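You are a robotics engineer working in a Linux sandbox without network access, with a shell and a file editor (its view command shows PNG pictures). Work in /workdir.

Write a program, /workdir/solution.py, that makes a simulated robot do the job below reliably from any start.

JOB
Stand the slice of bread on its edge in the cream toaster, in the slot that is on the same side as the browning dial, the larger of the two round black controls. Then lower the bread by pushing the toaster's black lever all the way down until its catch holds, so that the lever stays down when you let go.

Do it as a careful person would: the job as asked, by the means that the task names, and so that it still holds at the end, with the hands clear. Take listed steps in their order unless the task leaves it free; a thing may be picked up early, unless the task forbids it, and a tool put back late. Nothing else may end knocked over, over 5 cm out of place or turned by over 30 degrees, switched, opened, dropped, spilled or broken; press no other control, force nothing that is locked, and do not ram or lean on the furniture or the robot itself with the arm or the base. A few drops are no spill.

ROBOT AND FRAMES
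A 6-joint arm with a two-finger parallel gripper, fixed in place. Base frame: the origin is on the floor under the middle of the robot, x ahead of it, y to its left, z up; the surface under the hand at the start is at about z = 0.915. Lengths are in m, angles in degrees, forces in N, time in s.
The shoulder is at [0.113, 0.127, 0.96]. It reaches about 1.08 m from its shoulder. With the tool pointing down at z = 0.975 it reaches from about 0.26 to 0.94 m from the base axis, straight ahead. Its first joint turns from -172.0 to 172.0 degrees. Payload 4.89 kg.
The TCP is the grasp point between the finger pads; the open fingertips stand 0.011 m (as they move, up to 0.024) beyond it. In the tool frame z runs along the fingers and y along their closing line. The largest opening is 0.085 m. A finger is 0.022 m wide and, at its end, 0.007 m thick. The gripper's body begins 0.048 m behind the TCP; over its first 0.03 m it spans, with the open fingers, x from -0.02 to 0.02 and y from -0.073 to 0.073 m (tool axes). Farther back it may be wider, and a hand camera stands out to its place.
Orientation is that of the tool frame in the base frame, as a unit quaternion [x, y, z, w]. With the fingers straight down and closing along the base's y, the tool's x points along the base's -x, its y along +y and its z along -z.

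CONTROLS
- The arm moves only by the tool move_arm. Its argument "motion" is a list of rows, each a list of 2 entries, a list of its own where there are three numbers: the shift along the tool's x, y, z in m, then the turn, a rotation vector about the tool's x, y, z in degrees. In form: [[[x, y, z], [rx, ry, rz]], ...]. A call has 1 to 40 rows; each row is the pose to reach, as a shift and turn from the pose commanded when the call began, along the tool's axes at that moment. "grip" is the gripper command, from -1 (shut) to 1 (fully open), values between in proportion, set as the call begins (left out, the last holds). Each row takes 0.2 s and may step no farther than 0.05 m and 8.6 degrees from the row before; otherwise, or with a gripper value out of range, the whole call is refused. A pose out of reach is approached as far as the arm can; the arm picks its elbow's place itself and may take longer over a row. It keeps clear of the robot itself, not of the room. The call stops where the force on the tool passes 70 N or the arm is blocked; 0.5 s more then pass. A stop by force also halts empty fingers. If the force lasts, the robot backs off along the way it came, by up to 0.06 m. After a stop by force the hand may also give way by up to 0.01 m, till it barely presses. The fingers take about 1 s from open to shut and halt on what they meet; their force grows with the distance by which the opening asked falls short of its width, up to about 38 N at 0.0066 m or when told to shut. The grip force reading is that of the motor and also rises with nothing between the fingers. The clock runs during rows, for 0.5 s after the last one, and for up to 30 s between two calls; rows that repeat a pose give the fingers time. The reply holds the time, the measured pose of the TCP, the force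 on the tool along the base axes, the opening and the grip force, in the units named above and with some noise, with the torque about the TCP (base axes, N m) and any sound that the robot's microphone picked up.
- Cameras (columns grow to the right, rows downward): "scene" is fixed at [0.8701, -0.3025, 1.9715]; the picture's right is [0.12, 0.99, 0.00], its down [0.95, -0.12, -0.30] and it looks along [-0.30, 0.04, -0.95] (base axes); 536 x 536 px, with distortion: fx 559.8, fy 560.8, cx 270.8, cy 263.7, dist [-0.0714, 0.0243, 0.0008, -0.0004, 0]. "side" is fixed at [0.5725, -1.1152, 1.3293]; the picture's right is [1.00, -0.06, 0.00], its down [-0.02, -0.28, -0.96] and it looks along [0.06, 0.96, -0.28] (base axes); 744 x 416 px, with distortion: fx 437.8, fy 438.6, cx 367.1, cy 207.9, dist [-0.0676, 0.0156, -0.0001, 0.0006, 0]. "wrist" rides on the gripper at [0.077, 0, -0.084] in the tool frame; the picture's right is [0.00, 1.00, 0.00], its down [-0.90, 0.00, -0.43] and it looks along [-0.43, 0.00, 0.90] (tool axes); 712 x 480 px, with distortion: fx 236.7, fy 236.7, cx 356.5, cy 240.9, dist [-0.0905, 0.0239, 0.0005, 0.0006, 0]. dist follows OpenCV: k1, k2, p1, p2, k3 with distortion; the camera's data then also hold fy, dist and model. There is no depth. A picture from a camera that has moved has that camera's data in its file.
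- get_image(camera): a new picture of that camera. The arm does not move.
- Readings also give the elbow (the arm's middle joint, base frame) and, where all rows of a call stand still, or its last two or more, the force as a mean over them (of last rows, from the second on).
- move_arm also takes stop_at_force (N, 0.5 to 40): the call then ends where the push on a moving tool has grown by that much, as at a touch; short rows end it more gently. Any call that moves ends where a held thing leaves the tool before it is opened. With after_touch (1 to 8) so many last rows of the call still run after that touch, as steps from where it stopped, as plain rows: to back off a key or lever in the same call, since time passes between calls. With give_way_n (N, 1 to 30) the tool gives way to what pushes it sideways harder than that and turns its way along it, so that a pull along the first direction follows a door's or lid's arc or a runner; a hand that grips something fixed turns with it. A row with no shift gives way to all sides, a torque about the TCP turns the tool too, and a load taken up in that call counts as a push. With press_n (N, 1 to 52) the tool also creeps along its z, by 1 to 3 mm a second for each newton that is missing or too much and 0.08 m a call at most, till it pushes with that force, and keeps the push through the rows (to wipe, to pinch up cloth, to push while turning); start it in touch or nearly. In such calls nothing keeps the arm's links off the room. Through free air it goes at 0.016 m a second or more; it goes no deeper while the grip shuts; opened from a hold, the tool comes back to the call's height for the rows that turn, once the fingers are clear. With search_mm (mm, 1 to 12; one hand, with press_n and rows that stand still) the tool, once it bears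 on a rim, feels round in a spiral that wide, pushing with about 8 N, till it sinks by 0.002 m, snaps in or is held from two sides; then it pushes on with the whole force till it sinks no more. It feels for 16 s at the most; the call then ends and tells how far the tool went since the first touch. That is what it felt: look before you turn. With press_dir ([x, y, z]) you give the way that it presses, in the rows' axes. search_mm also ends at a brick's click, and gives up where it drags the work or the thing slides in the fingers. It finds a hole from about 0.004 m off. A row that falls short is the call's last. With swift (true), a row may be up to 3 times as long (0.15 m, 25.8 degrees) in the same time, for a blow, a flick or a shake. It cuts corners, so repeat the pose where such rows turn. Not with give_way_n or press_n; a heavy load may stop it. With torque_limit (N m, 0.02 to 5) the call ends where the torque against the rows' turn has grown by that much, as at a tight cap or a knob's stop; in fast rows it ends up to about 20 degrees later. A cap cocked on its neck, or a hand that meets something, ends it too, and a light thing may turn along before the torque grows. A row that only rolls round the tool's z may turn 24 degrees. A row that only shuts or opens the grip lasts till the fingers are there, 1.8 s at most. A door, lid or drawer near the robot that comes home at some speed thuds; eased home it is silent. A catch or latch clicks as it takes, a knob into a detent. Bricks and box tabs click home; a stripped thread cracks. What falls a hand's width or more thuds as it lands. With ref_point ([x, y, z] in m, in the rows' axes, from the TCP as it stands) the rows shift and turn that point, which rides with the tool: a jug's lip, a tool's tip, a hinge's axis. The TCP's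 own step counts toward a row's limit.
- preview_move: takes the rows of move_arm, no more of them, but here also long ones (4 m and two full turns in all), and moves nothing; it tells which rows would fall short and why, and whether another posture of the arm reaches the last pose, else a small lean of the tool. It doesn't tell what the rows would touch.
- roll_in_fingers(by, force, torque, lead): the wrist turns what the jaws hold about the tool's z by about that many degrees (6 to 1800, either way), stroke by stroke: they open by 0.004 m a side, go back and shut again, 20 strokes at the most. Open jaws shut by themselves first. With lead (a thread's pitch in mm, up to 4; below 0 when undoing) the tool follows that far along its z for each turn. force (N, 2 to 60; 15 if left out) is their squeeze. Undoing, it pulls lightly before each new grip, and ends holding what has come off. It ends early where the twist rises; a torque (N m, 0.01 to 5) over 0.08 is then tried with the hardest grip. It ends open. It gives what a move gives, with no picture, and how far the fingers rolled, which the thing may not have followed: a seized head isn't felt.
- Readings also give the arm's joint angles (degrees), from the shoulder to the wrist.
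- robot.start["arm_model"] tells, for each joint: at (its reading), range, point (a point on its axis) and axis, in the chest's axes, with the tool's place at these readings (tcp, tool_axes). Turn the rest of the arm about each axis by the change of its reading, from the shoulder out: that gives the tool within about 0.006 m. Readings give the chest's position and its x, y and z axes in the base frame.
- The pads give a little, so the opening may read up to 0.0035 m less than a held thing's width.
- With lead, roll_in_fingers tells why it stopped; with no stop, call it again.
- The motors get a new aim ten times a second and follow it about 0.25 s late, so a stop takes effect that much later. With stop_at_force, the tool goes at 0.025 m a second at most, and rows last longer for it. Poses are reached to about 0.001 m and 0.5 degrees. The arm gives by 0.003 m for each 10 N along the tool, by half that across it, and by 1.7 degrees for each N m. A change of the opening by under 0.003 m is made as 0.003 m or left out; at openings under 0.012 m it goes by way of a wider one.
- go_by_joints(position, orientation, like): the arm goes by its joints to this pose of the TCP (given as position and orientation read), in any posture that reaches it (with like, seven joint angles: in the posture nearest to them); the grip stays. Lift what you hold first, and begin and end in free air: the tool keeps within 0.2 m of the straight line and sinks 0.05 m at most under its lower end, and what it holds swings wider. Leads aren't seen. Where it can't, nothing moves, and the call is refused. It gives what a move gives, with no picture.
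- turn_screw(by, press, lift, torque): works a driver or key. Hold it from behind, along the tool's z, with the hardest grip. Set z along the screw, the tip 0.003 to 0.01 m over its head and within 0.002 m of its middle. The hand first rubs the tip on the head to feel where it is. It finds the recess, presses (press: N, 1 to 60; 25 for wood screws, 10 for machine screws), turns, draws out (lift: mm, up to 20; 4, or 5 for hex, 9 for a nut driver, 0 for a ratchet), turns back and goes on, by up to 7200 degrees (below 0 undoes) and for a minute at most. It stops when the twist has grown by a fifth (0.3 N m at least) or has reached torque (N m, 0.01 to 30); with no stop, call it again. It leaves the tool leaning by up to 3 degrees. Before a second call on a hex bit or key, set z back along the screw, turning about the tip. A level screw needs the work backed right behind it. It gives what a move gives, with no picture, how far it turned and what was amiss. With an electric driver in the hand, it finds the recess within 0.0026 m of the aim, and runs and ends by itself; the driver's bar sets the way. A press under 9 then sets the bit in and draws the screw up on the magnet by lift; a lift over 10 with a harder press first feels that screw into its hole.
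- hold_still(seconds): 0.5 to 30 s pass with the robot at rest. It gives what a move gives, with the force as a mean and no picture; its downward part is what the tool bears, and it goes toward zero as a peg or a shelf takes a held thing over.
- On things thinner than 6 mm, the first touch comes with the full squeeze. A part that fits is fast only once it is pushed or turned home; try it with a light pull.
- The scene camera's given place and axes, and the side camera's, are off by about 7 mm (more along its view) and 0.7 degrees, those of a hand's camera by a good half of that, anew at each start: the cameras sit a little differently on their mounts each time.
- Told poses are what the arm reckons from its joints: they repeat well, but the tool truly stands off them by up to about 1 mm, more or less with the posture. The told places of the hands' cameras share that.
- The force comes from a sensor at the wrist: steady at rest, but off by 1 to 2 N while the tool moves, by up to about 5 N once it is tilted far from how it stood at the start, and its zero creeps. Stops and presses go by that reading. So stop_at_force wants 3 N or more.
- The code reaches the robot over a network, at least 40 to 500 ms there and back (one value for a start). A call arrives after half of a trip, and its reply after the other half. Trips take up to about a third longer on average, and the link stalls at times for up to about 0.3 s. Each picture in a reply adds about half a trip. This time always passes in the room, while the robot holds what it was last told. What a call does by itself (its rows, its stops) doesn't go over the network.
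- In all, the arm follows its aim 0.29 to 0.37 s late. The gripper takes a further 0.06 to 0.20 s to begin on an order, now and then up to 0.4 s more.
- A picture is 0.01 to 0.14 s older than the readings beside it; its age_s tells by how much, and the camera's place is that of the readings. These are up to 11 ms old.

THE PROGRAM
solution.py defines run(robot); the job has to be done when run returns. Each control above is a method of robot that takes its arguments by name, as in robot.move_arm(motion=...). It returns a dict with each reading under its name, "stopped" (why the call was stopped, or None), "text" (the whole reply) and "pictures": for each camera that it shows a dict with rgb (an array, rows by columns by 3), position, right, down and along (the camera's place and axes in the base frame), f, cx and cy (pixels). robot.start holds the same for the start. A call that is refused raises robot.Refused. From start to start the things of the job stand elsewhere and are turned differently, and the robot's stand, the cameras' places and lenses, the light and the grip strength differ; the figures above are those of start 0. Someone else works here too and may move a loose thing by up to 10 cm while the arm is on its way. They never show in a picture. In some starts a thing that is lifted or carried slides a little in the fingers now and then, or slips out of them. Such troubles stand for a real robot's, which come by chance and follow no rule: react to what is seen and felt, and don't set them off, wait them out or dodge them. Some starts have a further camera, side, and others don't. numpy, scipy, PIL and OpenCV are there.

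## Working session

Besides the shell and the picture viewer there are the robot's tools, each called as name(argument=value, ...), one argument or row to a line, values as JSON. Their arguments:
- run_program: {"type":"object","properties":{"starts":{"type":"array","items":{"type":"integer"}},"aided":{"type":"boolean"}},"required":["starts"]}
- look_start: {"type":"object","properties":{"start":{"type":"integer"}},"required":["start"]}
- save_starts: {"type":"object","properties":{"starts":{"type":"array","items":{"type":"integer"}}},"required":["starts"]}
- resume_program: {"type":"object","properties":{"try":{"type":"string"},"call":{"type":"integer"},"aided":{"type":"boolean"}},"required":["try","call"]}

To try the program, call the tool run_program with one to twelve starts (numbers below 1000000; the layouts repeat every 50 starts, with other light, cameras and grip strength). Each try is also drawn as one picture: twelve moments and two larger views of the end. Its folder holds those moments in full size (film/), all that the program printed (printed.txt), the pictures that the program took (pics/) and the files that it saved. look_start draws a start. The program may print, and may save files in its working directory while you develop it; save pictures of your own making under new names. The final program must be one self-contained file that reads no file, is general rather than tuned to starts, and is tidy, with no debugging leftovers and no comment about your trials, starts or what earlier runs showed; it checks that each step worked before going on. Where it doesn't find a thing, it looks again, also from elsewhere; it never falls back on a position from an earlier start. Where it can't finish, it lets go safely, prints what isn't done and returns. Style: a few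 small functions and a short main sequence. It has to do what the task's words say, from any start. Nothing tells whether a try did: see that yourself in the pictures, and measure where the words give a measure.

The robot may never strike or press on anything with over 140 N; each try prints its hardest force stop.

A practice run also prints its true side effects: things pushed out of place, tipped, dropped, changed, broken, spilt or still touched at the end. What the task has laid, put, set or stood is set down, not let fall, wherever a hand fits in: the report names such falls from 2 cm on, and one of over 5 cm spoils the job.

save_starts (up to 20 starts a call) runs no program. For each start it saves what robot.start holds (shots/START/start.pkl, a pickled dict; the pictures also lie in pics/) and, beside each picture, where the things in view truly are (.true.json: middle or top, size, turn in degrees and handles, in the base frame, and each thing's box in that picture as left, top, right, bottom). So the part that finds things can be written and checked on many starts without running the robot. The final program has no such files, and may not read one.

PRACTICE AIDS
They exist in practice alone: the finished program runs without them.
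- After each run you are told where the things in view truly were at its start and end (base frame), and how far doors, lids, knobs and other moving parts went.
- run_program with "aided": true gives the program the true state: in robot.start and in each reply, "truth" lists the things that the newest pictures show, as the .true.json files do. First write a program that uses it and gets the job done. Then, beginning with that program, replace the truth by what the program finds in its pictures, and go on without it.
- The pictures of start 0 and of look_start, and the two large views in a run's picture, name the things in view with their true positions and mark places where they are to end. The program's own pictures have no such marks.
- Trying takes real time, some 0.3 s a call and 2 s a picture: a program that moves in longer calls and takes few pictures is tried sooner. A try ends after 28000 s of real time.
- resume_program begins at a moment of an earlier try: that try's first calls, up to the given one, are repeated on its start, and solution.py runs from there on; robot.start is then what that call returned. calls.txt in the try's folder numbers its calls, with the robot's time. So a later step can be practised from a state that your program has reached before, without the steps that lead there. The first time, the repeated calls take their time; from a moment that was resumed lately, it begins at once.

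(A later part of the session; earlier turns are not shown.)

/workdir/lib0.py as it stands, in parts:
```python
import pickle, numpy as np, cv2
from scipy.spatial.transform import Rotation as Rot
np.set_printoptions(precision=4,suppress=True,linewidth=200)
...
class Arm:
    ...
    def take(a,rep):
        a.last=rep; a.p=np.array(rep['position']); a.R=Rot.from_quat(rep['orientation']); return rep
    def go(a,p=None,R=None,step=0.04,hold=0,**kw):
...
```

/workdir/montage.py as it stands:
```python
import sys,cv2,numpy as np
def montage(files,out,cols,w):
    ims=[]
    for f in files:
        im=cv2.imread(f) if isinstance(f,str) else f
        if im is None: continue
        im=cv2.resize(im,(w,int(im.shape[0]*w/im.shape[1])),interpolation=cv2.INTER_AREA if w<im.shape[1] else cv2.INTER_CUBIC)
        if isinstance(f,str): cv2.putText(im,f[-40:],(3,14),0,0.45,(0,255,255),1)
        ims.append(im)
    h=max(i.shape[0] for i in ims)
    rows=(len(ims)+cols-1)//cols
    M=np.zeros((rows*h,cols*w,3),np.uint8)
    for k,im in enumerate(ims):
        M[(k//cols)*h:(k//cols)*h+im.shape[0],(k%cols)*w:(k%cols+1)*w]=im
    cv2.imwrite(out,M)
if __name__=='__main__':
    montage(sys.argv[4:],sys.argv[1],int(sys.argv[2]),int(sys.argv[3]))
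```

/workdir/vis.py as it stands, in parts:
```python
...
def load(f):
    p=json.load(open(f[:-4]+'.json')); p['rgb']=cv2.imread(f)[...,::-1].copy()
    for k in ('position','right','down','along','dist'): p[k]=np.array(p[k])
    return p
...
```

```bash
cd /workdir; D=$(ls -d runs/* | tail -1); head -n 16 $D/printed.txt | cut -c1-170; python3 montage.py m1.png 3 600 $(ls $D/pics/*.png | grep -v 000_ | sed -n '3,10p;$p')
```

```text
   BREAD [0.664, -0.519, 0.922] 0.928 yaw -5.3 [[0.717, -0.476, 0.925], [0.62, -0.467, 0.922], [0.618, -0.57, 0.926], [0.707, -0.573, 0.925]]
go t=4.2 [ 0.6643 -0.5188  1.0025] err mm [0.3 0.2 0.5] [0.13 0.32 0.23] F [-0.4, 0.3, 0.0] gap 0.0474 0.0 None 
go t=5.9 [ 0.6642 -0.5188  0.9552] err mm [ 0.2  0.2 -0.8] [ 0.08 -0.41 -0.28] F [0.2, 0.5, 0.9] gap 0.0474 0.1 None 
go t=8.4 [ 0.6641 -0.5196  0.9433] err mm [ 0.1 -0.6  5.3] [-0.17  0.19  0.08] F [0.3, 0.5, 2.8] gap 0.0477 0.0 stopped in row 9: the force on the tool changed by as much
go t=12.6 [ 0.4813 -0.579   0.9409] err mm [ 0.3  1.  -2.4] [ 0.15 -0.31  0.03] F [2.2, 0.5, 3.5] gap 0.0477 0.2 None 
   BREAD [0.484, -0.577, 0.921] 0.93 yaw -86.1 [[0.539, -0.619, 0.92], [0.533, -0.53, 0.925], [0.437, -0.528, 0.921], [0.437, -0.626, 0.922]]
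go t=15.3 [ 0.3955 -0.5822  0.9398] err mm [ 0.2 -0.2 -1.1] [-0.1  -0.05 -0.  ] F [2.1, 0.7, 3.4] gap 0.0477 0.9 None 
go t=16.2 [ 0.3953 -0.5825  0.9693] err mm [-0.2 -0.3 -0.5] [ 0.05  0.15 -0.21] F [0.7, 0.3, -0.1] gap 0.0474 0.0 None 
go t=18.3 [ 0.481  -0.5796  1.0293] err mm [ 0.   0.4 -0.7] [-0.11  0.23  0.23] F [0.3, 0.1, 0.1] gap 0.0474 0.1 None 
   BREAD [0.399, -0.581, 0.92] 0.929 yaw -86.8 [[0.453, -0.623, 0.926], [0.448, -0.534, 0.925], [0.352, -0.532, 0.916], [0.357, -0.634, 0.918]]
go t=22.0 [ 0.3014 -0.5433  1.002 ] err mm [-0.1  0.7  0. ] [ 0.07 -0.15  0.01] F [2.6, 0.9, 0.1] gap 0.0344 0.1 None 
go t=23.9 [ 0.3019 -0.5444  0.9217] err mm [ 0.4 -0.4 -0.3] [-0.04 -0.11  0.12] F [2.9, 0.7, 0.7] gap 0.0344 0.2 None 
go t=27.0 [ 0.3465 -0.5743  0.9219] err mm [-0.  -0.3 -0.1] [ 0.08  0.4  -0.31] F [2.5, 0.9, 0.2] gap 0.0344 0.0 None 
go t=28.5 [ 0.3462 -0.574   0.9222] err mm [-0.3  0.   0.2] [-0.   -0.18  0.2 ] F [2.3, 1.0, 0.2] gap 0.0344 0.0 None 
go t=30.7 [ 0.3462 -0.574   0.9221] err mm [ 0.   0.  -0.1] [0. 0. 0.] F [2.3, 0.8, 0.2] gap 0.0152 0.0 None 
0.015
```

View /workdir/m1.png

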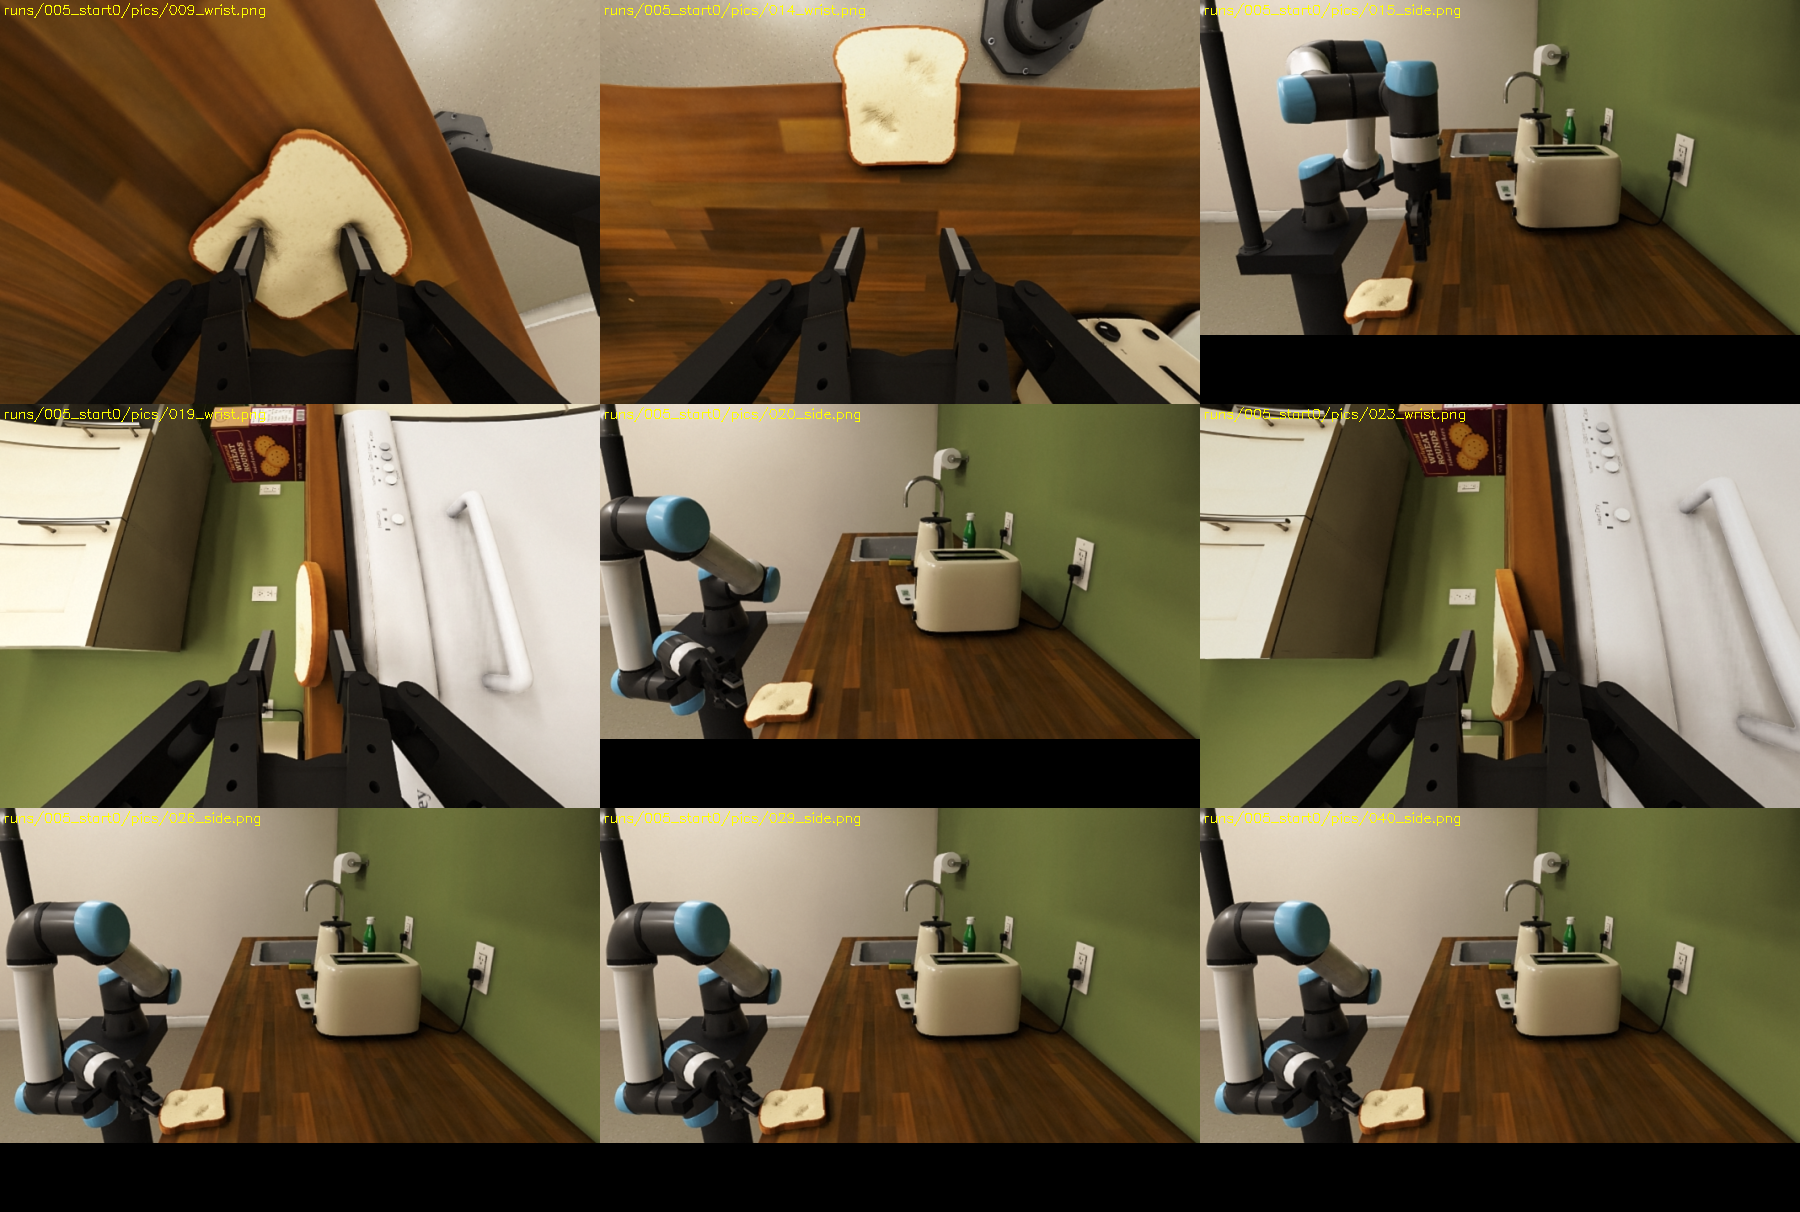

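```bash
cd /workdir; python3 - <<'E'
import pickle,cv2
from montage import montage
D='runs/005_start0/'
for n in 'touch over pre pres at'.split():
    d=pickle.load(open(D+n+'.pkl','rb'))
    print(n,d['p'],[t for t in d['truth'] if 'bread' in t['name']])
I=lambda f,r=D:cv2.imread(r+'pics/'+f+'.png')
import glob
last=sorted(glob.glob('runs/004_start0/film/*'));print(last[-4:])
montage([I('019_wrist')[150:390,236:476],I('023_wrist')[150:390,236:476],I('014_wrist')[0:240,236:476],I('020_side')[290:416,140:300],I('040_side')[290:416,140:300],cv2.imread(last[-1])],'m1.png',3,560)
E
```

```text
touch [ 0.4813 -0.579   0.9409] [{'name': 'slice of bread', 'centre': [0.484, -0.577, 0.921], 'corners': [[0.539, -0.619, 0.92], [0.533, -0.53, 0.925], [0.437, -0.528, 0.921], [0.437, -0.626, 0.922]], 'top_z': 0.93}]
over [ 0.481  -0.5796  1.0293] [{'name': 'slice of bread', 'centre': [0.399, -0.581, 0.92], 'corners': [[0.453, -0.623, 0.926], [0.448, -0.534, 0.925], [0.352, -0.532, 0.916], [0.357, -0.634, 0.918]], 'top_z': 0.929}]
pre [ 0.3019 -0.5444  0.9217] [{'name': 'slice of bread', 'centre': [0.399, -0.581, 0.92], 'corners': [[0.453, -0.623, 0.926], [0.448, -0.534, 0.925], [0.352, -0.532, 0.916], [0.357, -0.634, 0.918]], 'top_z': 0.929}]
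pres [ 0.3019 -0.5444  0.9217] [{'name': 'slice of bread', 'centre': [0.399, -0.581, 0.92], 'corners': [[0.453, -0.623, 0.926], [0.448, -0.534, 0.925], [0.352, -0.532, 0.916], [0.357, -0.634, 0.918]], 'top_z': 0.929}]
at [ 0.3462 -0.574   0.9222] [{'name': 'slice of bread', 'centre': [0.417, -0.589, 0.921], 'corners': [[0.476, -0.623, 0.926], [0.459, -0.535, 0.925], [0.364, -0.548, 0.915], [0.376, -0.643, 0.921]], 'top_z': 0.93}]
['runs/004_start0/film/08_22s.png', 'runs/004_start0/film/09_28s.png', 'runs/004_start0/film/10_28s.png', 'runs/004_start0/film/11_28s.png']
```

View /workdir/m1.png

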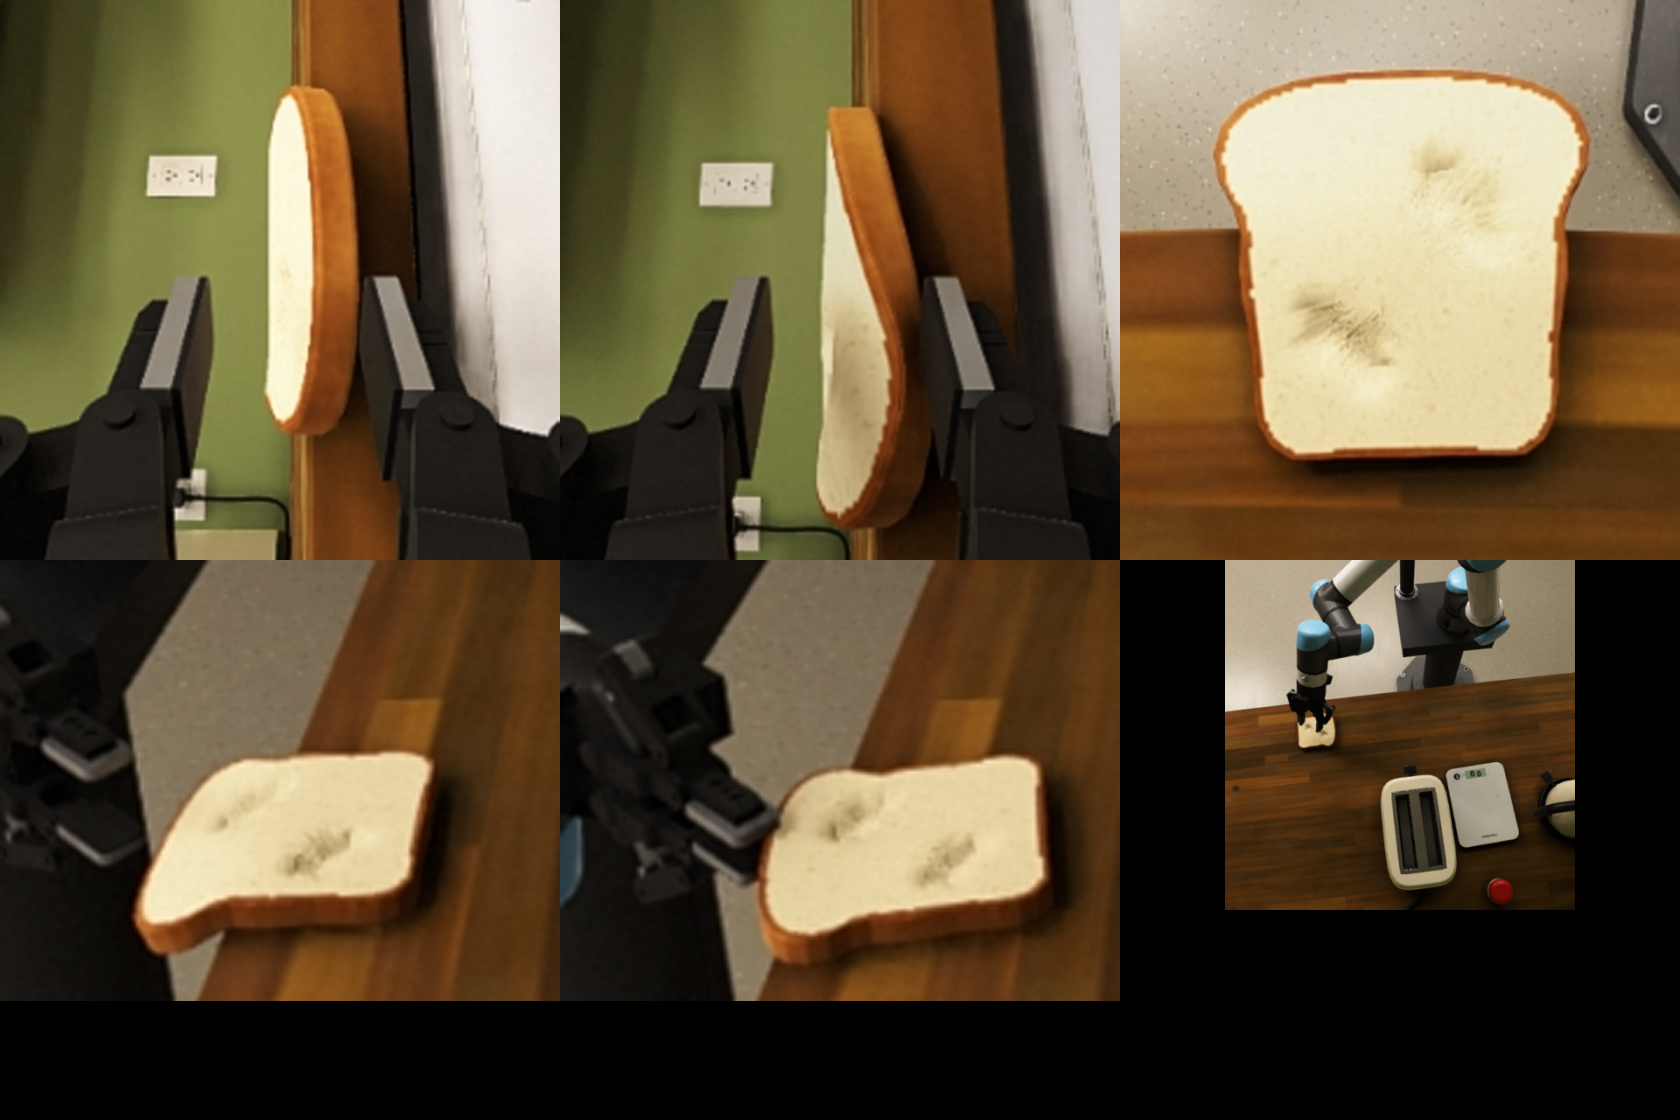

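```bash
cd /workdir; mkdir -p src; cat > src/a_head.py <<'E'
"""Stand a slice of bread in the toaster's dial-side slot and latch the lever.

The slice lies flat and is wider than the jaws. It is therefore pushed by its crust
until it overhangs the counter, pinched there, turned upright and set into the slot.
"""
from types import SimpleNamespace

import cv2
import numpy as np
from scipy.optimize import least_squares
from scipy.spatial.transform import Rotation

UP = np.array([0.0, 0.0, 1.0])
COUNTER_Z = 0.915
BREAD_THICKNESS = 0.013
TOASTER_HEIGHT = 0.192
PLATE_SIZE = np.array([0.187, 0.105])   # the metal plate round the two slots


class Trouble(Exception):
    """A step that cannot be finished."""

E
cat > src/b_see.py <<'E'

# ---------------------------------------------------------------- geometry

def heading(degrees):
    return np.array([np.cos(np.radians(degrees)), np.sin(np.radians(degrees)), 0.0])


def bearing(vector):
    return np.degrees(np.arctan2(vector[1], vector[0]))


def wrap(degrees, period=360.0):
    return (degrees + period / 2) % period - period / 2


def lens(picture):
    """Camera matrix, distortion and axes (as rows) of a picture."""
    matrix = np.array([[picture["f"], 0, picture["cx"]],
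                       [0, picture.get("fy", picture["f"]), picture["cy"]], [0, 0, 1.0]])
    axes = np.array([picture["right"], picture["down"], picture["along"]], float)
    return matrix, np.array(picture.get("dist", np.zeros(5)), float), axes


def on_plane(picture, pixels, level, normal=UP):
    """Where the pixels' rays meet the plane normal . p = level (NaN where they miss it)."""
    matrix, dist, axes = lens(picture)
    flat = cv2.undistortPoints(np.array(pixels, float).reshape(-1, 1, 2), matrix, dist)[:, 0]
    rays = np.c_[flat, np.ones(len(flat))] @ axes
    depth = (level - normal @ picture["position"]) / (rays @ normal + 1e-12)
    return picture["position"] + rays * np.where(depth > 0, depth, np.nan)[:, None]


def to_pixels(picture, points):
    matrix, dist, axes = lens(picture)
    seen = (np.atleast_2d(points) - picture["position"]) @ axes.T
    return cv2.projectPoints(seen, np.zeros(3), np.zeros(3), matrix, dist)[0][:, 0]


# ---------------------------------------------------------------- seeing

def patches(picture, bright, level, normal=UP):
    """Yield the pale (or the enclosed dark) patches of a picture, measured on a plane.

    Wood, crust and black parts all lack blue, so that channel is cut at many levels.
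    """
    across = heading(0) if normal[2] else np.cross(UP, normal)
    basis = np.array([across, np.cross(normal, across)])
    blue = cv2.resize(np.ascontiguousarray(picture["rgb"][..., 2]), None, fx=2, fy=2)
    blue = cv2.GaussianBlur(blue, (0, 0), 1.0)
    for cut in range(40, 230, 10):
        contours, tree = cv2.findContours(np.uint8(blue > cut), cv2.RETR_CCOMP, cv2.CHAIN_APPROX_NONE)
        for i, contour in enumerate(contours):
            if len(contour) < 30 or (tree[0, i, 3] < 0) != bright:
                continue
            pixels = contour[:, 0] / 2 - 0.25
            points = on_plane(picture, pixels, level, normal)
            flat = np.float32(points @ basis.T)
            if np.isnan(flat).any() or cv2.contourArea(flat) < 1e-5:
                continue
            moments = cv2.moments(flat[:, None])
            area = moments["m00"]
            _, size, yaw = cv2.minAreaRect(flat)
            yield SimpleNamespace(
                pixels=pixels, points=points, area=area, size=np.sort(size)[::-1],
                fill=area / np.prod(size), yaw=yaw + 90 * (size[1] > size[0]),
                centre=np.array([moments["m10"], moments["m01"]]) / area @ basis + level * normal)


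def steadiest(found):
    """Of the patches, one from the middle of the place that recurs at the most levels."""
    groups = [[b for b in found if np.linalg.norm(a.centre - b.centre) < 0.01] for a in found]
    group = max(groups, key=len, default=[None])
    return group[len(group) // 2]


def colours(picture, outline):
    """The colours within an outline given in pixels."""
    mask = np.zeros(picture["rgb"].shape[:2], np.uint8)
    cv2.fillPoly(mask, [np.int32(np.round(outline))], 1)
    return picture["rgb"][mask > 0].astype(float)


def see_bread(picture, level=COUNTER_Z):
    """The crumb of a slice that lies flat, or None."""
    found = []
    for patch in patches(picture, True, level + BREAD_THICKNESS):
        if 0.088 < patch.size[1] and patch.size[0] < 0.125 and 0.76 < patch.fill < 0.95:
            red, _, blue = np.median(colours(picture, patch.pixels), axis=0)
            if 0.45 < blue / red < 0.95:
                found.append(patch)
    return steadiest(found)


def see_plate(picture):
    """The toaster's slotted plate, with the pixels of its four corners, or None."""
    level = COUNTER_Z + TOASTER_HEIGHT
    plate = steadiest([patch for patch in patches(picture, False, level)
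                       if np.abs(patch.size / PLATE_SIZE - 1).max() < 0.17 and patch.fill > 0.88])
    if plate:
        plate.yaw = wrap(plate.yaw, 180)
        lines = []
        for k in range(4):
            out, along = ((plate.points - plate.centre) @ heading(plate.yaw + 90 * j) for j in (k, k + 1))
            side = plate.points[(out > 0) & (np.abs(along) < 0.42 * plate.size[1 - k % 2])]
            dx, dy, x, y = cv2.fitLine(np.float32(side[:, :2] * 1000), cv2.DIST_HUBER, 0, 0.01, 0.001).ravel()
            lines.append([dy, -dx, (dx * y - dy * x) / 1000])
        corners = np.cross(lines, np.roll(lines, -1, axis=0))
        plate.corners = to_pixels(picture, corners / corners[:, 2:] * [1, 1, level])
    return plate


def see_edge(picture, near, span):
    """The counter's front edge about a point: its inward normal and level, or None."""
    xs, ys = near[0] + np.arange(-span, span, span / 250), near[1] + np.linspace(-0.2, 0.2, 60)
    grid = np.array([[x, y, COUNTER_Z] for y in ys for x in xs])
    pixels = np.float32(to_pixels(picture, grid)).reshape(len(ys), len(xs), 2)
    view = cv2.remap(cv2.GaussianBlur(picture["rgb"], (0, 0), 0.8), pixels, None, cv2.INTER_LINEAR).astype(float)
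    wood = view[..., 2] < 0.52 * view[..., 0] - 2
    other = ~wood & (view.sum(axis=2) > 0)
    reach = 20
    sums = [np.lib.stride_tricks.sliding_window_view(m, reach, axis=1).sum(axis=2) for m in (other, wood)]
    step = sums[0][:, :-reach] + sums[1][:, reach:]
    good = step.max(axis=1) > 1.8 * reach
    x, y = xs[step.argmax(axis=1) + reach][good], ys[good]
    if len(x) < 20:
        return None
    slope, x0 = siegelslopes(x, y)
    if np.sum(np.abs(x0 + slope * y - x) < span / 50) < 20:
        return None
    normal = heading(bearing([1, -slope]))
    return SimpleNamespace(normal=normal, level=x0 * normal[0])

E
sed -i 's/^from scipy.spatial.transform import Rotation/&\nfrom scipy.stats import siegelslopes/' src/a_head.py
cat src/a_head.py src/b_see.py > see.py
cat > t1.py <<'E'
import pickle,json,glob,time,numpy as np,vis
from see import *
np.set_printoptions(precision=1,suppress=True,linewidth=200)
for i in range(30):
    d=pickle.load(open(f'shots/{i}/start.pkl','rb')); th={}
    for f in glob.glob(f'shots/{i}/pics/*.true.json'):
        for t in json.load(open(f))['things']: th[t['name']]=t
    p=d['pictures']['scene'];t=time.time()
    b=see_bread(p); pl=see_plate(p); e=see_edge(p,[0.45,-0.4],0.3)
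    C=np.array(th['toaster lever']['handles'][0])+[0.15,0,0]
    print(i,b and ((b.centre-th['slice of bread']['centre'])[:2]*1000),b and b.size*1000,b and round(b.fill,2),'|',pl and (pl.centre-C)[:2]*1000,pl and pl.size*1000,pl and round(pl.yaw,1),'|',e and round(1000*((e.level+0.45*e.normal[1])/e.normal[0]-C[0]+0.436),1),e and round(bearing(e.normal),1),round(time.time()-t,2))
for f in sorted(glob.glob('runs/00[35]*/pics/*wrist.png')):
    p=vis.load(f);b=see_bread(p); pl=see_plate(p)
    if b or pl: print(f[5:8],f[-13:-10],b and (b.centre[:2]*1000,b.size*1000,round(b.fill,2),round(wrap(b.yaw,90),1)),pl and (pl.centre[:2]*1000,pl.size*1000,round(pl.yaw,1)))
E
python3 t1.py
```

```text
0 [18.7  0.3] [108.6 104.1] 0.87 | [19.1 -0.5] [188.3 108.9] -0.1 | 23.4 -0.0 0.11
1 [-1.2 -4.6] [109.3 104.6] 0.86 | [-0.1 -2.4] [187.7 108.5] 0.4 | 2.5 0.6 0.09
2 [-2.6  1. ] [109.  104.1] 0.87 | [ 0.5 -2.4] [185.5 107.6] -0.7 | 2.4 -0.6 0.11
3 [-10.3   1.9] [107.4 103. ] 0.86 | [-13.4  -3.2] [183.2 105.7] 0.3 | -1.5 0.5 0.08
4 [-9.2  0.8] [110.5 105.3] 0.86 | [-7.5  1.7] [188.4 108. ] 0.2 | -9.6 0.4 0.08
5 [-2.4 -4.7] [107.8 102.8] 0.86 | [-6.6 -4.1] [182.8 106.2] 0.5 | 3.9 0.6 0.13
6 [6.1 6.1] [110.1 104.9] 0.87 | [4.9 5.4] [188.7 108.9] 0.2 | 11.0 0.5 0.08
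7 [ 0.  -4.9] [108.9 103.9] 0.87 | [-1.  -4.8] [184.5 106.4] -0.2 | 4.2 -0.0 0.08
8 [-9.3 18.1] [108.7 104.5] 0.86 | [-10.2  14.6] [185.7 107.5] -0.0 | -3.0 -0.0 0.09
9 [5.4 8. ] [109.3 104.2] 0.87 | [6.9 7.1] [186.9 108.1] 0.1 | 10.5 0.3 0.07
10 [ 11.1 -10.2] [109.4 104.1] 0.87 | [ 9.9 -8.5] [187.9 108.2] 0.2 | 13.8 0.4 0.08
11 [-3.1 10.3] [109.4 104.1] 0.87 | [-5.  12.7] [187.8 108.7] 0.4 | -2.4 0.6 0.1
12 [-21.    7.5] [108.9 103.2] 0.87 | [-21.5   8.5] [185.  106.9] 0.4 | -18.6 -0.0 0.07
13 [ 5.1 -9.2] [110.7 106.2] 0.86 | [ 6.6 -7.3] [189.2 108.9] -0.1 | 6.6 -0.0 0.08
14 [6.2 6. ] [107.2 102.5] 0.86 | [2.9 2.9] [183.4 106.3] 0.1 | 15.0 -0.0 0.13
15 [-13.5   4.9] [109.4 102.9] 0.87 | [-16.    6.5] [186.4 107.8] 0.5 | -11.0 0.6 0.08
16 [4.2 3.4] [107.6 103.3] 0.86 | [5.6 1.1] [184.3 106.5] -0.4 | 13.4 -0.0 0.09
17 [  2.9 -10.7] [109.  103.8] 0.86 | [-1.3 -7.1] [187.  108.4] 0.7 | 7.1 0.7 0.08
18 [-24.6 -18.6] [111.  106.5] 0.87 | [-15.2 -16.9] [190.3 109.8] -0.8 | -24.7 -0.7 0.09
19 [-4.6 -4. ] [110.3 105.8] 0.87 | [-0.6 -3.8] [186.3 107.2] -0.4 | -0.6 -0.0 0.09
20 [-16.   -3.5] [110.3 105.2] 0.86 | [-13.3  -2.5] [187.3 108.3] -0.2 | -12.6 -0.0 0.1
21 [11.5  6.9] [108.7 103.3] 0.86 | [11.8  4.7] [187.2 108.3] -0.2 | 17.8 -0.0 0.11
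22 [-10.7 -11.7] [109.9 105.8] 0.86 | [-6.1 -8.6] [187.6 108.3] -0.2 | -9.5 -0.3 0.08
23 [ -4.4 -13.3] [110.6 105.8] 0.86 | [-0.2 -7.1] [191.1 110.5] 0.1 | -6.6 -0.0 0.09
24 [-21.3   9.8] [110.1 104.9] 0.87 | [-17.3  10.3] [189.2 109.2] 0.3 | -18.7 0.6 0.11
25 [0.8 0.5] [107.1 102.3] 0.87 | [ 1.4 -3. ] [184.4 106.3] -0.3 | 9.4 -0.0 0.08
26 [13.3  8.9] [110.  105.6] 0.86 | [17.   8.5] [191.8 110.6] -0.4 | 13.8 -0.0 0.1
27 [ -5.9 -11.9] [110.  105.2] 0.86 | [-4.5 -7.6] [187.3 108.4] 0.3 | -1.1 0.3 0.09
28 [-2.8 -3.3] [108.6 104.2] 0.86 | [-1.4 -2.2] [186.8 108.4] -0.1 | 1.4 -0.0 0.09
29 [-0.9 -5.2] [109.1 104.7] 0.88 | [ 0.8 -2.3] [187.5 108.2] 0.1 | 1.0 -0.0 0.08
003 000 (array([ 657.7, -513.4]), array([107.2, 103.1]), np.float64(0.86), -3.4) None
003 002 (array([ 659.4, -515.4]), array([107.4, 103.9]), np.float64(0.86), -3.0) (array([ 814.7, -255.2]), array([200.3,  98.3]), -0.1)
003 004 (array([ 660.1, -514.6]), array([108.4, 104.1]), np.float64(0.86), -3.3) (array([ 813.9, -258.8]), array([187.9, 108.3]), -0.1)
003 007 (array([ 660.6, -515.2]), array([108.1, 104.5]), np.float64(0.86), -3.4) (array([ 815.1, -259.4]), array([187.7, 108.1]), -0.2)
003 009 (array([ 665.3, -517.7]), array([108.9, 104.1]), np.float64(0.87), -3.9) (array([ 820.9, -259.6]), array([190. , 108.7]), -0.3)
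003 012 None (array([ 817.4, -262.4]), array([188.6, 108.6]), -0.4)
003 014 (array([ 662.8, -523.8]), array([110.9, 105.6]), np.float64(0.87), -3.6) (array([ 819.4, -263. ]), array([189.1, 108.7]), -0.3)
003 016 (array([ 666.1, -516.8]), array([109.8, 105.7]), np.float64(0.86), -3.8) None
003 019 (array([ 662.1, -517.1]), array([110.3, 105.8]), np.float64(0.87), -3.4) None
003 021 (array([ 661.8, -517.3]), array([110.6, 106.6]), np.float64(0.86), -3.4) None
005 000 (array([ 657.7, -513.4]), array([107.2, 103.1]), np.float64(0.86), -3.4) None
005 014 (array([ 396.5, -579.7]), array([105.5, 103.7]), np.float64(0.88), 1.4) None
```

```bash
cd /workdir; python3 - <<'E'
s=open('src/a_head.py').read()
s=s.replace('''PLATE_SIZE = np.array([0.187, 0.105])   # the metal plate round the two slots
''','''PLATE_SIZE = np.array([0.187, 0.108])   # the metal plate round the two slots
TOASTER_HALF = np.array([0.135, 0.082])
CRUST = 0.003
INSET = 0.018         # how far the slice's middle stays on the counter
PINCH_Y = -0.59       # beside the robot, where the arm can hold the hand level
LANE = 0.18           # strip along the counter's edge that is clear of appliances and cupboards
PUSH_GAP = 0.06
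''')
open('src/a_head.py','w').write(s)
E
cat > src/c_hand.py <<'E'

# ---------------------------------------------------------------- moving

def pointing(yaw=0.0, tilt=0.0, roll=0.0):
    """Tool orientation: fingers down, then tilted up towards the heading yaw."""
    return Rotation.from_euler("ZYZ", [yaw, 180 - tilt, roll], degrees=True)


def grip_for(gap):
    return float(np.clip(gap / 0.0425 - 1, -1, 1))


class Hand:
    """Moves the tool through base-frame poses and takes corrected wrist pictures."""

    def __init__(self, robot):
        self.robot = robot
        self.reading = robot.start
        self.mount_error = np.zeros(6)

    @property
    def position(self):
        return np.array(self.reading["position"])

    @property
    def turn(self):
        return Rotation.from_quat(self.reading["orientation"])

    def rows(self, poses):
        back = self.turn.inv()
        return [[back.apply(position - self.position).tolist(),
                 (back * turn).as_rotvec(degrees=True).tolist()] for position, turn in poses]

    def reaches(self, *poses):
        reply = self.robot.preview_move(motion=self.rows(poses))
        print("PREVIEW", {k: v for k, v in reply.items() if k != "truth"})  # DEBUG
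        return "short" not in reply["text"]

    def move(self, *poses, step=0.04, gap=None, **options):
        """Go through (position, turn) poses and settle; False if the move was stopped."""
        path = [(self.position, self.turn)]
        for position, turn in poses:
            start, start_turn = path[-1]
            swing = (start_turn.inv() * turn).as_rotvec()
            count = int(max(np.linalg.norm(position - start) / step, np.linalg.norm(swing) / 0.135)) + 1
            path += [(start + (position - start) * share, start_turn * Rotation.from_rotvec(swing * share))
                     for share in np.arange(1, count + 1) / count]
        path = path[1:] + path[-1:]
        if gap is not None:
            options["grip"] = grip_for(gap)
        for first in range(0, len(path), 40):
            self.reading = self.robot.move_arm(motion=self.rows(path[first:first + 40]), **options)
            dbg_move(self, path)  # DEBUG
            if self.reading["stopped"]:
                return False
        return True

    def go(self, *poses, **options):
        """A move through free air, which has to arrive."""
        if not self.move(*poses, **options) or np.linalg.norm(self.position - poses[-1][0]) > 0.01:
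            raise Trouble(f"the arm did not get to its aim ({self.reading['stopped']})")

    def shift(self, by, **options):
        return self.move((self.position + by, self.turn), **options)

    def set_gap(self, gap):
        self.reading = self.robot.move_arm(motion=[[[0, 0, 0], [0, 0, 0]]] * 3, grip=grip_for(gap))
        dbg_move(self, None)  # DEBUG

    def look(self, camera="wrist"):
        reply = self.robot.get_image(camera=camera)
        dbg_truth(reply)  # DEBUG
        picture = reply["pictures"][camera]
        return remounted(picture, self.mount_error) if camera == "wrist" else picture


def remounted(picture, error):
    """The picture with its camera shifted and turned along the camera's own axes."""
    axes = lens(picture)[2]
    right, down, along = Rotation.from_rotvec(error[3:]).as_matrix() @ axes
    return dict(picture, position=picture["position"] + error[:3] @ axes, right=right, down=down, along=along)

E
cat > src/d_find.py <<'E'

# ---------------------------------------------------------------- finding things

def search(hand, see, what):
    """Look with the fixed cameras, then with the hand's camera from several places."""
    for y in (None, -0.2, -0.55, 0.1):
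        if y is not None:
            hand.go((np.array([0.42, y, COUNTER_Z + 0.37]), pointing(0, 25)), gap=0.085)
        for camera in sorted(hand.robot.start["pictures"]):
            found = see(hand.look(camera))
            if found:
                return found
    raise Trouble(f"cannot find {what}")


def fit_plate(views):
    """Fit the plate's pose and the hand camera's mounting error to (picture, plate) pairs."""
    def misfit(guess):
        centre, yaw, size, error = guess[:3], guess[3], guess[4:6], guess[6:]
        corners = centre + (np.array([[1, 1], [-1, 1], [-1, -1], [1, -1]]) * size / 2
                            @ [heading(yaw), heading(yaw + 90)])
        pixels = [to_pixels(remounted(picture, error), corners) - plate.corners for picture, plate in views]
        return np.r_[np.ravel(pixels) / 0.5, error[:3] / 0.004, error[3:] / 0.007,
                     (centre[2] - COUNTER_Z - TOASTER_HEIGHT) / 0.001]

    first = views[0][1]
    fit = least_squares(misfit, np.r_[first.centre, first.yaw, PLATE_SIZE, np.zeros(6)], loss="soft_l1", x_scale="jac")
    print("FIT", fit.x.round(4), np.abs(fit.fun).max().round(1))  # DEBUG
    yaw = fit.x[3]
    return SimpleNamespace(top=fit.x[:3], yaw=yaw, back=heading(yaw), left=heading(yaw + 90)), fit.x[6:]


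def survey_toaster(hand):
    """Locate the toaster from three hand views, which also calibrates the hand's camera."""
    hand.mount_error = np.zeros(6)
    for _ in range(3):
        rough = search(hand, see_plate, "the toaster")
        views = []
        for short, height, tilt, roll in ((0.08, 0.095, 25, 0), (0.12, 0.12, 15, 90), (0.12, 0.09, 40, 180)):
            place = rough.centre - short * heading(rough.yaw) + height * UP
            hand.go((place, pointing(rough.yaw, tilt, roll)), gap=0.085)
            picture = hand.look()
            views.append((picture, see_plate(picture)))
        hand.go((place - 0.1 * heading(rough.yaw), pointing(rough.yaw, 35, 90)),
                (place - 0.15 * heading(rough.yaw), pointing(rough.yaw, 35)))
        views = [view for view in views if view[1]]
        if len(views) > 1 and np.ptp([plate.centre for _, plate in views], axis=0).max() < 0.03:
            toaster, hand.mount_error = fit_plate(views)
            return toaster
    raise Trouble("cannot see the toaster's slots clearly")


def inset_of(point, edge):
    return edge.normal @ point - edge.level


def at_inset(point, edge, inset):
    return point + (inset - inset_of(point, edge)) * edge.normal


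def find_edge(hand):
    """The counter's front edge, seen from nearly above at the place for the pinch."""
    spot = np.array([0.45, PINCH_Y, COUNTER_Z])
    rough = search(hand, lambda picture: see_edge(picture, spot + [0, 0.2, 0], 0.3), "the counter's edge")
    for inset, height in ((0.11, 0.12), (0.13, 0.2)):
        hand.go((at_inset(spot, rough, inset) + height * UP, pointing()), gap=0.085)
        edge = see_edge(hand.look(), at_inset(spot, rough, 0), 0.06)
        if edge:
            return edge
    raise Trouble("cannot see the counter's edge from close by")


def find_bread(hand, edge, near=None):
    """A close view of the lying slice, taken from the clear strip along the edge."""
    for _ in range(4):
        if near is None:
            near = search(hand, see_bread, "the bread").centre
        beyond = max(inset_of(near, edge) + 0.07 - LANE, 0)
        place = near + (0.07 - beyond) * edge.normal + (0.13 + beyond / 3) * UP
        hand.go((place, pointing(0, min(130 * beyond, 35))), gap=0.085)
        bread, near = see_bread(hand.look()), None
        if bread:
            print("SEEN", bread.centre.round(4), round(wrap(bread.yaw, 90), 1), bread.size.round(4))  # DEBUG
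            return bread
    raise Trouble("cannot see the bread from close by")

E
cat > src/e_push.py <<'E'

# ---------------------------------------------------------------- pushing the slice to the edge

def still_there(hand, bread):
    """Whether no wood shows where the slice was last seen."""
    picture = hand.look()
    red, _, blue = colours(picture, to_pixels(picture, 0.85 * bread.points + 0.15 * bread.centre)).T
    wood, crumb = np.sum((blue < 0.35 * red) & (red > 50)), np.sum((blue > 0.45 * red) & (red > 110))
    print("THERE", wood, crumb)  # DEBUG
    return wood < 0.03 * crumb


def push_poses(bread, course, shift, tilt):
    """Tool poses that steer the slice by one side, with two fingertips, into the shift."""
    ahead, aside = ((bread.points - bread.centre) @ heading(course + turn) for turn in (0, 90))
    left, right = (ahead[np.abs(aside - side) < 0.004].min() for side in (0.034, -0.034))
    skew = np.degrees((right - left) / 0.068)
    flip = wrap(course + 45, 180) - 45 - course
    behind = CRUST - (left + right) / 2
    centre, way = bread.centre * [1, 1, 0] + (COUNTER_Z + 0.004) * UP, heading(bearing(shift))
    track, rest = [(centre - 0.015 * heading(course), course), (centre, course)], shift @ way
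    while rest > 0.0005:
        step = min(rest, 0.01)
        course += np.clip(wrap(bearing(way) - course), -700 * step, 700 * step)
        centre, rest = centre + step * heading(course), rest - step * heading(course) @ way
        track.append((centre, course))
    poses = []
    for centre, course in track:
        turn = pointing(course + flip + skew, tilt)
        lowest = turn.apply([0.011, 0, 0.019])
        leading = max(turn.apply([[0.011, 0, 0.009], [-0.011, 0, 0.019]]) @ heading(course))
        poses.append((centre - (behind + leading) * heading(course) - lowest[2] * UP, turn))
    return poses


def clear_of(toaster, pose):
    """Whether the fingers, the hand and its camera keep off the toaster and its lever."""
    parts = pose[0] + pose[1].apply([[0, 0.03, -0.05], [0, -0.03, -0.05], [0.06, 0, -0.09], [-0.03, 0, -0.11]])
    local = (parts - toaster.top + 0.015 * toaster.back) @ np.transpose([toaster.back, toaster.left])
    return np.linalg.norm(np.maximum(np.abs(local) - TOASTER_HALF - [0.015, 0], 0), axis=1).min() > 0.05


def plan_push(hand, bread, shift, toaster):
    """Poses for the side that needs the least steering and that the hand gets to, or None."""
    nearest = wrap(bread.yaw - bearing(shift), 90)
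    for off in (nearest, nearest - np.copysign(90, nearest)):
        for tilt in (0, 18, 32):
            poses = push_poses(bread, bearing(shift) + off, shift, tilt)
            rakes = poses[0][1].apply([1, 0, 0]) @ heading(bearing(shift) + off) > 0
            if ((rakes or not tilt) and all(clear_of(toaster, pose) for pose in poses)
                    and hand.reaches(raised(poses[0], 0.05), *poses[::2])):
                return poses
    return None


def raised(pose, height):
    return pose[0] + height * UP, pose[1]


def push(hand, bread, poses):
    hand.go((hand.position, poses[0][1]), raised(poses[0], 0.05), raised(poses[0], 0.018), gap=PUSH_GAP)
    if still_there(hand, bread) and hand.move(poses[0], step=0.004, stop_at_force=3) and still_there(hand, bread):
        hand.move(*poses[1:], step=0.02)
    hand.shift(0.04 * UP - 0.006 * heading(bearing(poses[-1][0] - poses[-3][0])), step=0.02)


def drag(hand, bread, shift):
    """Draw the slice out by a light touch on top, where no finger gets behind it."""
    way = heading(bearing(shift))
    turn = pointing(np.clip(bearing(-way), -90, 60), 32)
    touch = (bread.centre + 0.02 * way - turn.apply([0.011, 0, 0.023]), turn)
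    hand.go((hand.position, turn), raised(touch, 0.04), raised(touch, 0.008), gap=0.03)
    if still_there(hand, bread):
        hand.move(raised(touch, -0.005), step=0.002, stop_at_force=3)
        hand.shift(min(shift @ way, 0.12) * way, step=0.012, press_n=3, press_dir=turn.inv().apply(-UP).tolist())
    hand.shift(0.04 * UP)


def bring_to_edge(hand, edge, toaster):
    """Slide the slice until it overhangs the counter squarely; return it as it then lies."""
    near = None
    for _ in range(10):
        bread = find_bread(hand, edge, near)
        inset, askew = inset_of(bread.centre, edge), abs(wrap(bread.yaw - bearing(edge.normal), 90))
        lined_up = abs(bread.centre[1] - PINCH_Y) < 0.075 and askew < 12 + 600 * max(inset - INSET - 0.02, 0)
        if lined_up and inset < INSET + 0.005:
            return bread
        poses = None
        if lined_up and inset < 0.17:
            near = at_inset(bread.centre, edge, INSET)
            poses = plan_push(hand, bread, near - bread.centre, toaster)
        if not poses:
            near = at_inset(np.array([0, PINCH_Y, bread.centre[2]]), edge, 0.12)
            poses = plan_push(hand, bread, near - bread.centre, toaster)
        if poses:
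            push(hand, bread, poses)
        else:
            drag(hand, bread, near - bread.centre)
            near = hand.position * [1, 1, 0] + bread.centre[2] * UP
    raise Trouble("cannot bring the bread to the counter's edge")

E
cat > src/dbg.py <<'E'

def dbg_move(h, path):  # DEBUG
    r = h.reading  # DEBUG
    print("mv t=%.1f" % r["t"], h.position, "err", path and ((h.position - path[-1][0]) * 1000).round(1), "F", r["contact_force"], "gap", r["finger_gap"], r["gripper_force"], r["stopped"] or "", {k: v for k, v in r.items() if "sound" in k or "hear" in k} or "")  # DEBUG
def dbg_truth(reply):  # DEBUG
    for t in reply.get("truth") or []:  # DEBUG
        if "bread" in t["name"]: print("   TRUE", t["centre"], t.get("top_z"), t.get("corners") if VERB else "")  # DEBUG
VERB = False  # DEBUG
np.set_printoptions(suppress=True, linewidth=200)  # DEBUG
E
cat src/a_head.py src/b_see.py src/c_hand.py src/d_find.py src/e_push.py src/dbg.py > solution.py; cat >> solution.py <<'E'
def run(robot):
    global VERB
    hand=Hand(robot)
    hand.reaches((np.array([1.1,0,1.2]),pointing()))
    toaster=survey_toaster(hand)
    hand.go((toaster.top-0.23*toaster.back-0.085*UP,pointing(toaster.yaw,38))); hand.look()
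    edge=find_edge(hand); print(edge, at_inset(np.array([0,PINCH_Y,0]),edge,0))
    bread=bring_to_edge(hand,edge,toaster)
    VERB=True; hand.look('scene')
E
```

```text
(no output)
```

run_program(
  starts=[1],
  aided=true,
)

```text
start 1: the program crashed; ended at 115 s after 105 calls; force stops 0; side effects: toaster lever was not taken as far as it goes; picture: runs/006_start1/film.png
truly, at the start (base frame, m): slice of bread middle [0.625, -0.485, 0.922]; right toaster slot top [0.817, -0.288, 1.035], turned 0.0 degrees; toaster lever middle [0.786, -0.26, 1.041], slid to -0.0 (shut 0.0, open 0.076)
truly, at the end (base frame, m): slice of bread middle [0.406, -0.597, 0.921]; right toaster slot top [0.817, -0.288, 1.035], turned 0.0 degrees; toaster lever middle [0.786, -0.26, 1.041], slid to -0.0 (shut 0.0, open 0.076); toaster browning dial middle [0.677, -0.29, 0.953], turned to 100.0 degrees (shut 0.0, open 250.0); toaster cancel button middle [0.68, -0.23, 0.953], slid to -0.0 (shut 0.0, open 0.002)
truly, parts that move: toaster lever slides from 0 (shut) to 76 (open) mm: -0 at the start, -0 to -0 on the way, -0 at the end; toaster browning dial turns from 0 (shut) to 250 (open) degrees: 100 at the start, 100 to 100 on the way, 100 at the end; kitchen scale tare button slides from 0 (shut) to 2 (open) mm: -0 at the start, -0 to -0 on the way, -0 at the end; dial turns from 0 (shut) to 355 (open) degrees: 0 at the start, 0 to 0 on the way, 0 at the end; toaster cancel button slides from 0 (shut) to 2 (open) mm: -0 at the start, -0 to -0 on the way, -0 at the end; left top drawer slides from 0 (shut) to 480 (open) mm: 0 at the start, 0 to 0 on the way, 0 at the end; kettle switch turns from 0 (shut) to 14 (open) degrees: 0 at the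 start, 0 to 0 on the way, 0 at the end; dishwasher door turns from 0 (shut) to 89 (open) degrees: -0 at the start, -0 to -0 on the way, -0 at the end
-0.5855  0.9564] err [ 0.6 -0.1  0.4] F [-0.2, 0.1, 0.9] gap 0.0604 0.0  
   TRUE [0.414, -0.586, 0.921] 0.928 
THERE 0 37705
mv t=94.9 [ 0.4966 -0.586   0.9381] err [-0.4 -0.6  0.1] F [0.2, 0.0, 1.2] gap 0.0604 0.1  
   TRUE [0.414, -0.586, 0.921] 0.928 
THERE 0 47437
mv t=96.3 [ 0.4724 -0.587   0.9375] err [ 0.4  0.2 -0.5] F [0.4, 0.0, -0.2] gap 0.0604 0.1  
mv t=97.8 [ 0.4784 -0.5862  0.9779] err [0.  0.4 0.4] F [0.1, 0.0, -0.1] gap 0.0604 0.1  
mv t=99.3 [ 0.4729 -0.5877  1.0578] err [-0.8 -0.5 -0.2] F [-0.3, 0.4, -0.1] gap 0.0852 0.0  
   TRUE [0.415, -0.591, 0.921] 0.928 
SEEN [ 0.4155 -0.593   0.928 ] 2.2 [0.1074 0.1035]
PREVIEW {'stopped': None, 'text': 'every row is in reach', 'every row is in reach': '', 'pictures': {}}
mv t=101.2 [ 0.499  -0.5893  0.9562] err [0.7 0.5 0.2] F [0.0, 0.3, 0.4] gap 0.0604 0.1  
   TRUE [0.415, -0.591, 0.921] 0.928 
THERE 0 37903
mv t=103.2 [ 0.4981 -0.5908  0.9381] err [-0.2 -1.   0.1] F [-0.5, 0.1, 0.8] gap 0.0604 0.1  
   TRUE [0.415, -0.591, 0.921] 0.928 
THERE 0 47318
mv t=104.8 [ 0.4717 -0.592   0.9377] err [ 0.2  0.8 -0.3] F [0.7, 0.3, 0.7] gap 0.0604 0.2  
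mv t=106.3 [ 0.477  -0.5909  0.9783] err [-0.6 -0.1  0.6] F [-0.3, -0.5, -0.2] gap 0.0604 0.0  
mv t=107.6 [ 0.4745 -0.5925  1.0578] err [ 0.8  0.3 -0.2] F [-0.2, 0.5, 0.0] gap 0.0852 0.1  
   TRUE [0.414, -0.596, 0.921] 0.928 
SEEN [ 0.414  -0.5979  0.928 ] 2.3 [0.1075 0.1036]
PREVIEW {'stopped': None, 'text': 'every row is in reach', 'every row is in reach': '', 'pictures': {}}
mv t=109.6 [ 0.4969 -0.5945  0.9557] err [-0.1  0.  -0.3] F [0.0, -0.5, 0.5] gap 0.0604 0.0  
   TRUE [0.414, -0.596, 0.921] 0.928 
THERE 0 37991
mv t=111.6 [ 0.4967 -0.5944  0.938 ] err [-0.3  0.1 -0. ] F [0.6, -0.1, 0.7] gap 0.0604 0.2  
   TRUE [0.414, -0.596, 0.921] 0.928 
THERE 0 47627
mv t=113.0 [ 0.4724 -0.5983  0.9381] err [ 0.3 -0.6  0.1] F [0.6, 0.4, -0.1] gap 0.0604 0.1  
mv t=114.5 [ 0.4785 -0.5973  0.978 ] err [ 0.1  0.2 -0.1] F [-0.1, -0.1, -0.8] gap 0.0604 0.0  
Traceback (most recent call last):
  File "solution.py", line 447, in run
    bread=bring_to_edge(hand,edge,toaster)
  File "solution.py", line 429, in bring_to_edge
    raise Trouble("cannot bring the bread to the counter's edge")
<run_path>.Trouble: cannot bring the bread to the counter's edge
```

```bash
cd /workdir; D=$(ls -d runs/* | tail -1); grep -E "PREVIEW|FIT|namespace" $D/printed.txt | cut -c1-700 | head -6; tail -3 $D/calls.txt | cut -c1-200
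```

```text
PREVIEW {'stopped': None, 'text': 'would fall short: row 1 (row 1: joint 3 at its end (1 is at the shoulder); short by 0.342 m and 0.0 degrees; no clear posture reaches the last pose from here)', 'would fall short': 'row 1 (row 1: joint 3 at its end (1 is at the shoulder); short by 0.342 m and 0.0 degrees; no clear posture reaches the last pose from here)', 'pictures': {}}
FIT [ 0.8165 -0.2609  1.107   0.2186  0.1804  0.1044  0.0002 -0.     -0.0044  0.007  -0.0023 -0.0014] 5.3
namespace(normal=array([0.99999267, 0.0038298 , 0.        ]), level=np.float64(0.3833979426408406)) [ 0.38565469 -0.58852301  0.        ]
PREVIEW {'stopped': None, 'text': 'every row is in reach', 'every row is in reach': '', 'pictures': {}}
PREVIEW {'stopped': None, 'text': 'every row is in reach', 'every row is in reach': '', 'pictures': {}}
PREVIEW {'stopped': None, 'text': 'every row is in reach', 'every row is in reach': '', 'pictures': {}}
103 111.6 s get_image
104 113.0 s move_arm
105 114.5 s move_arm
```

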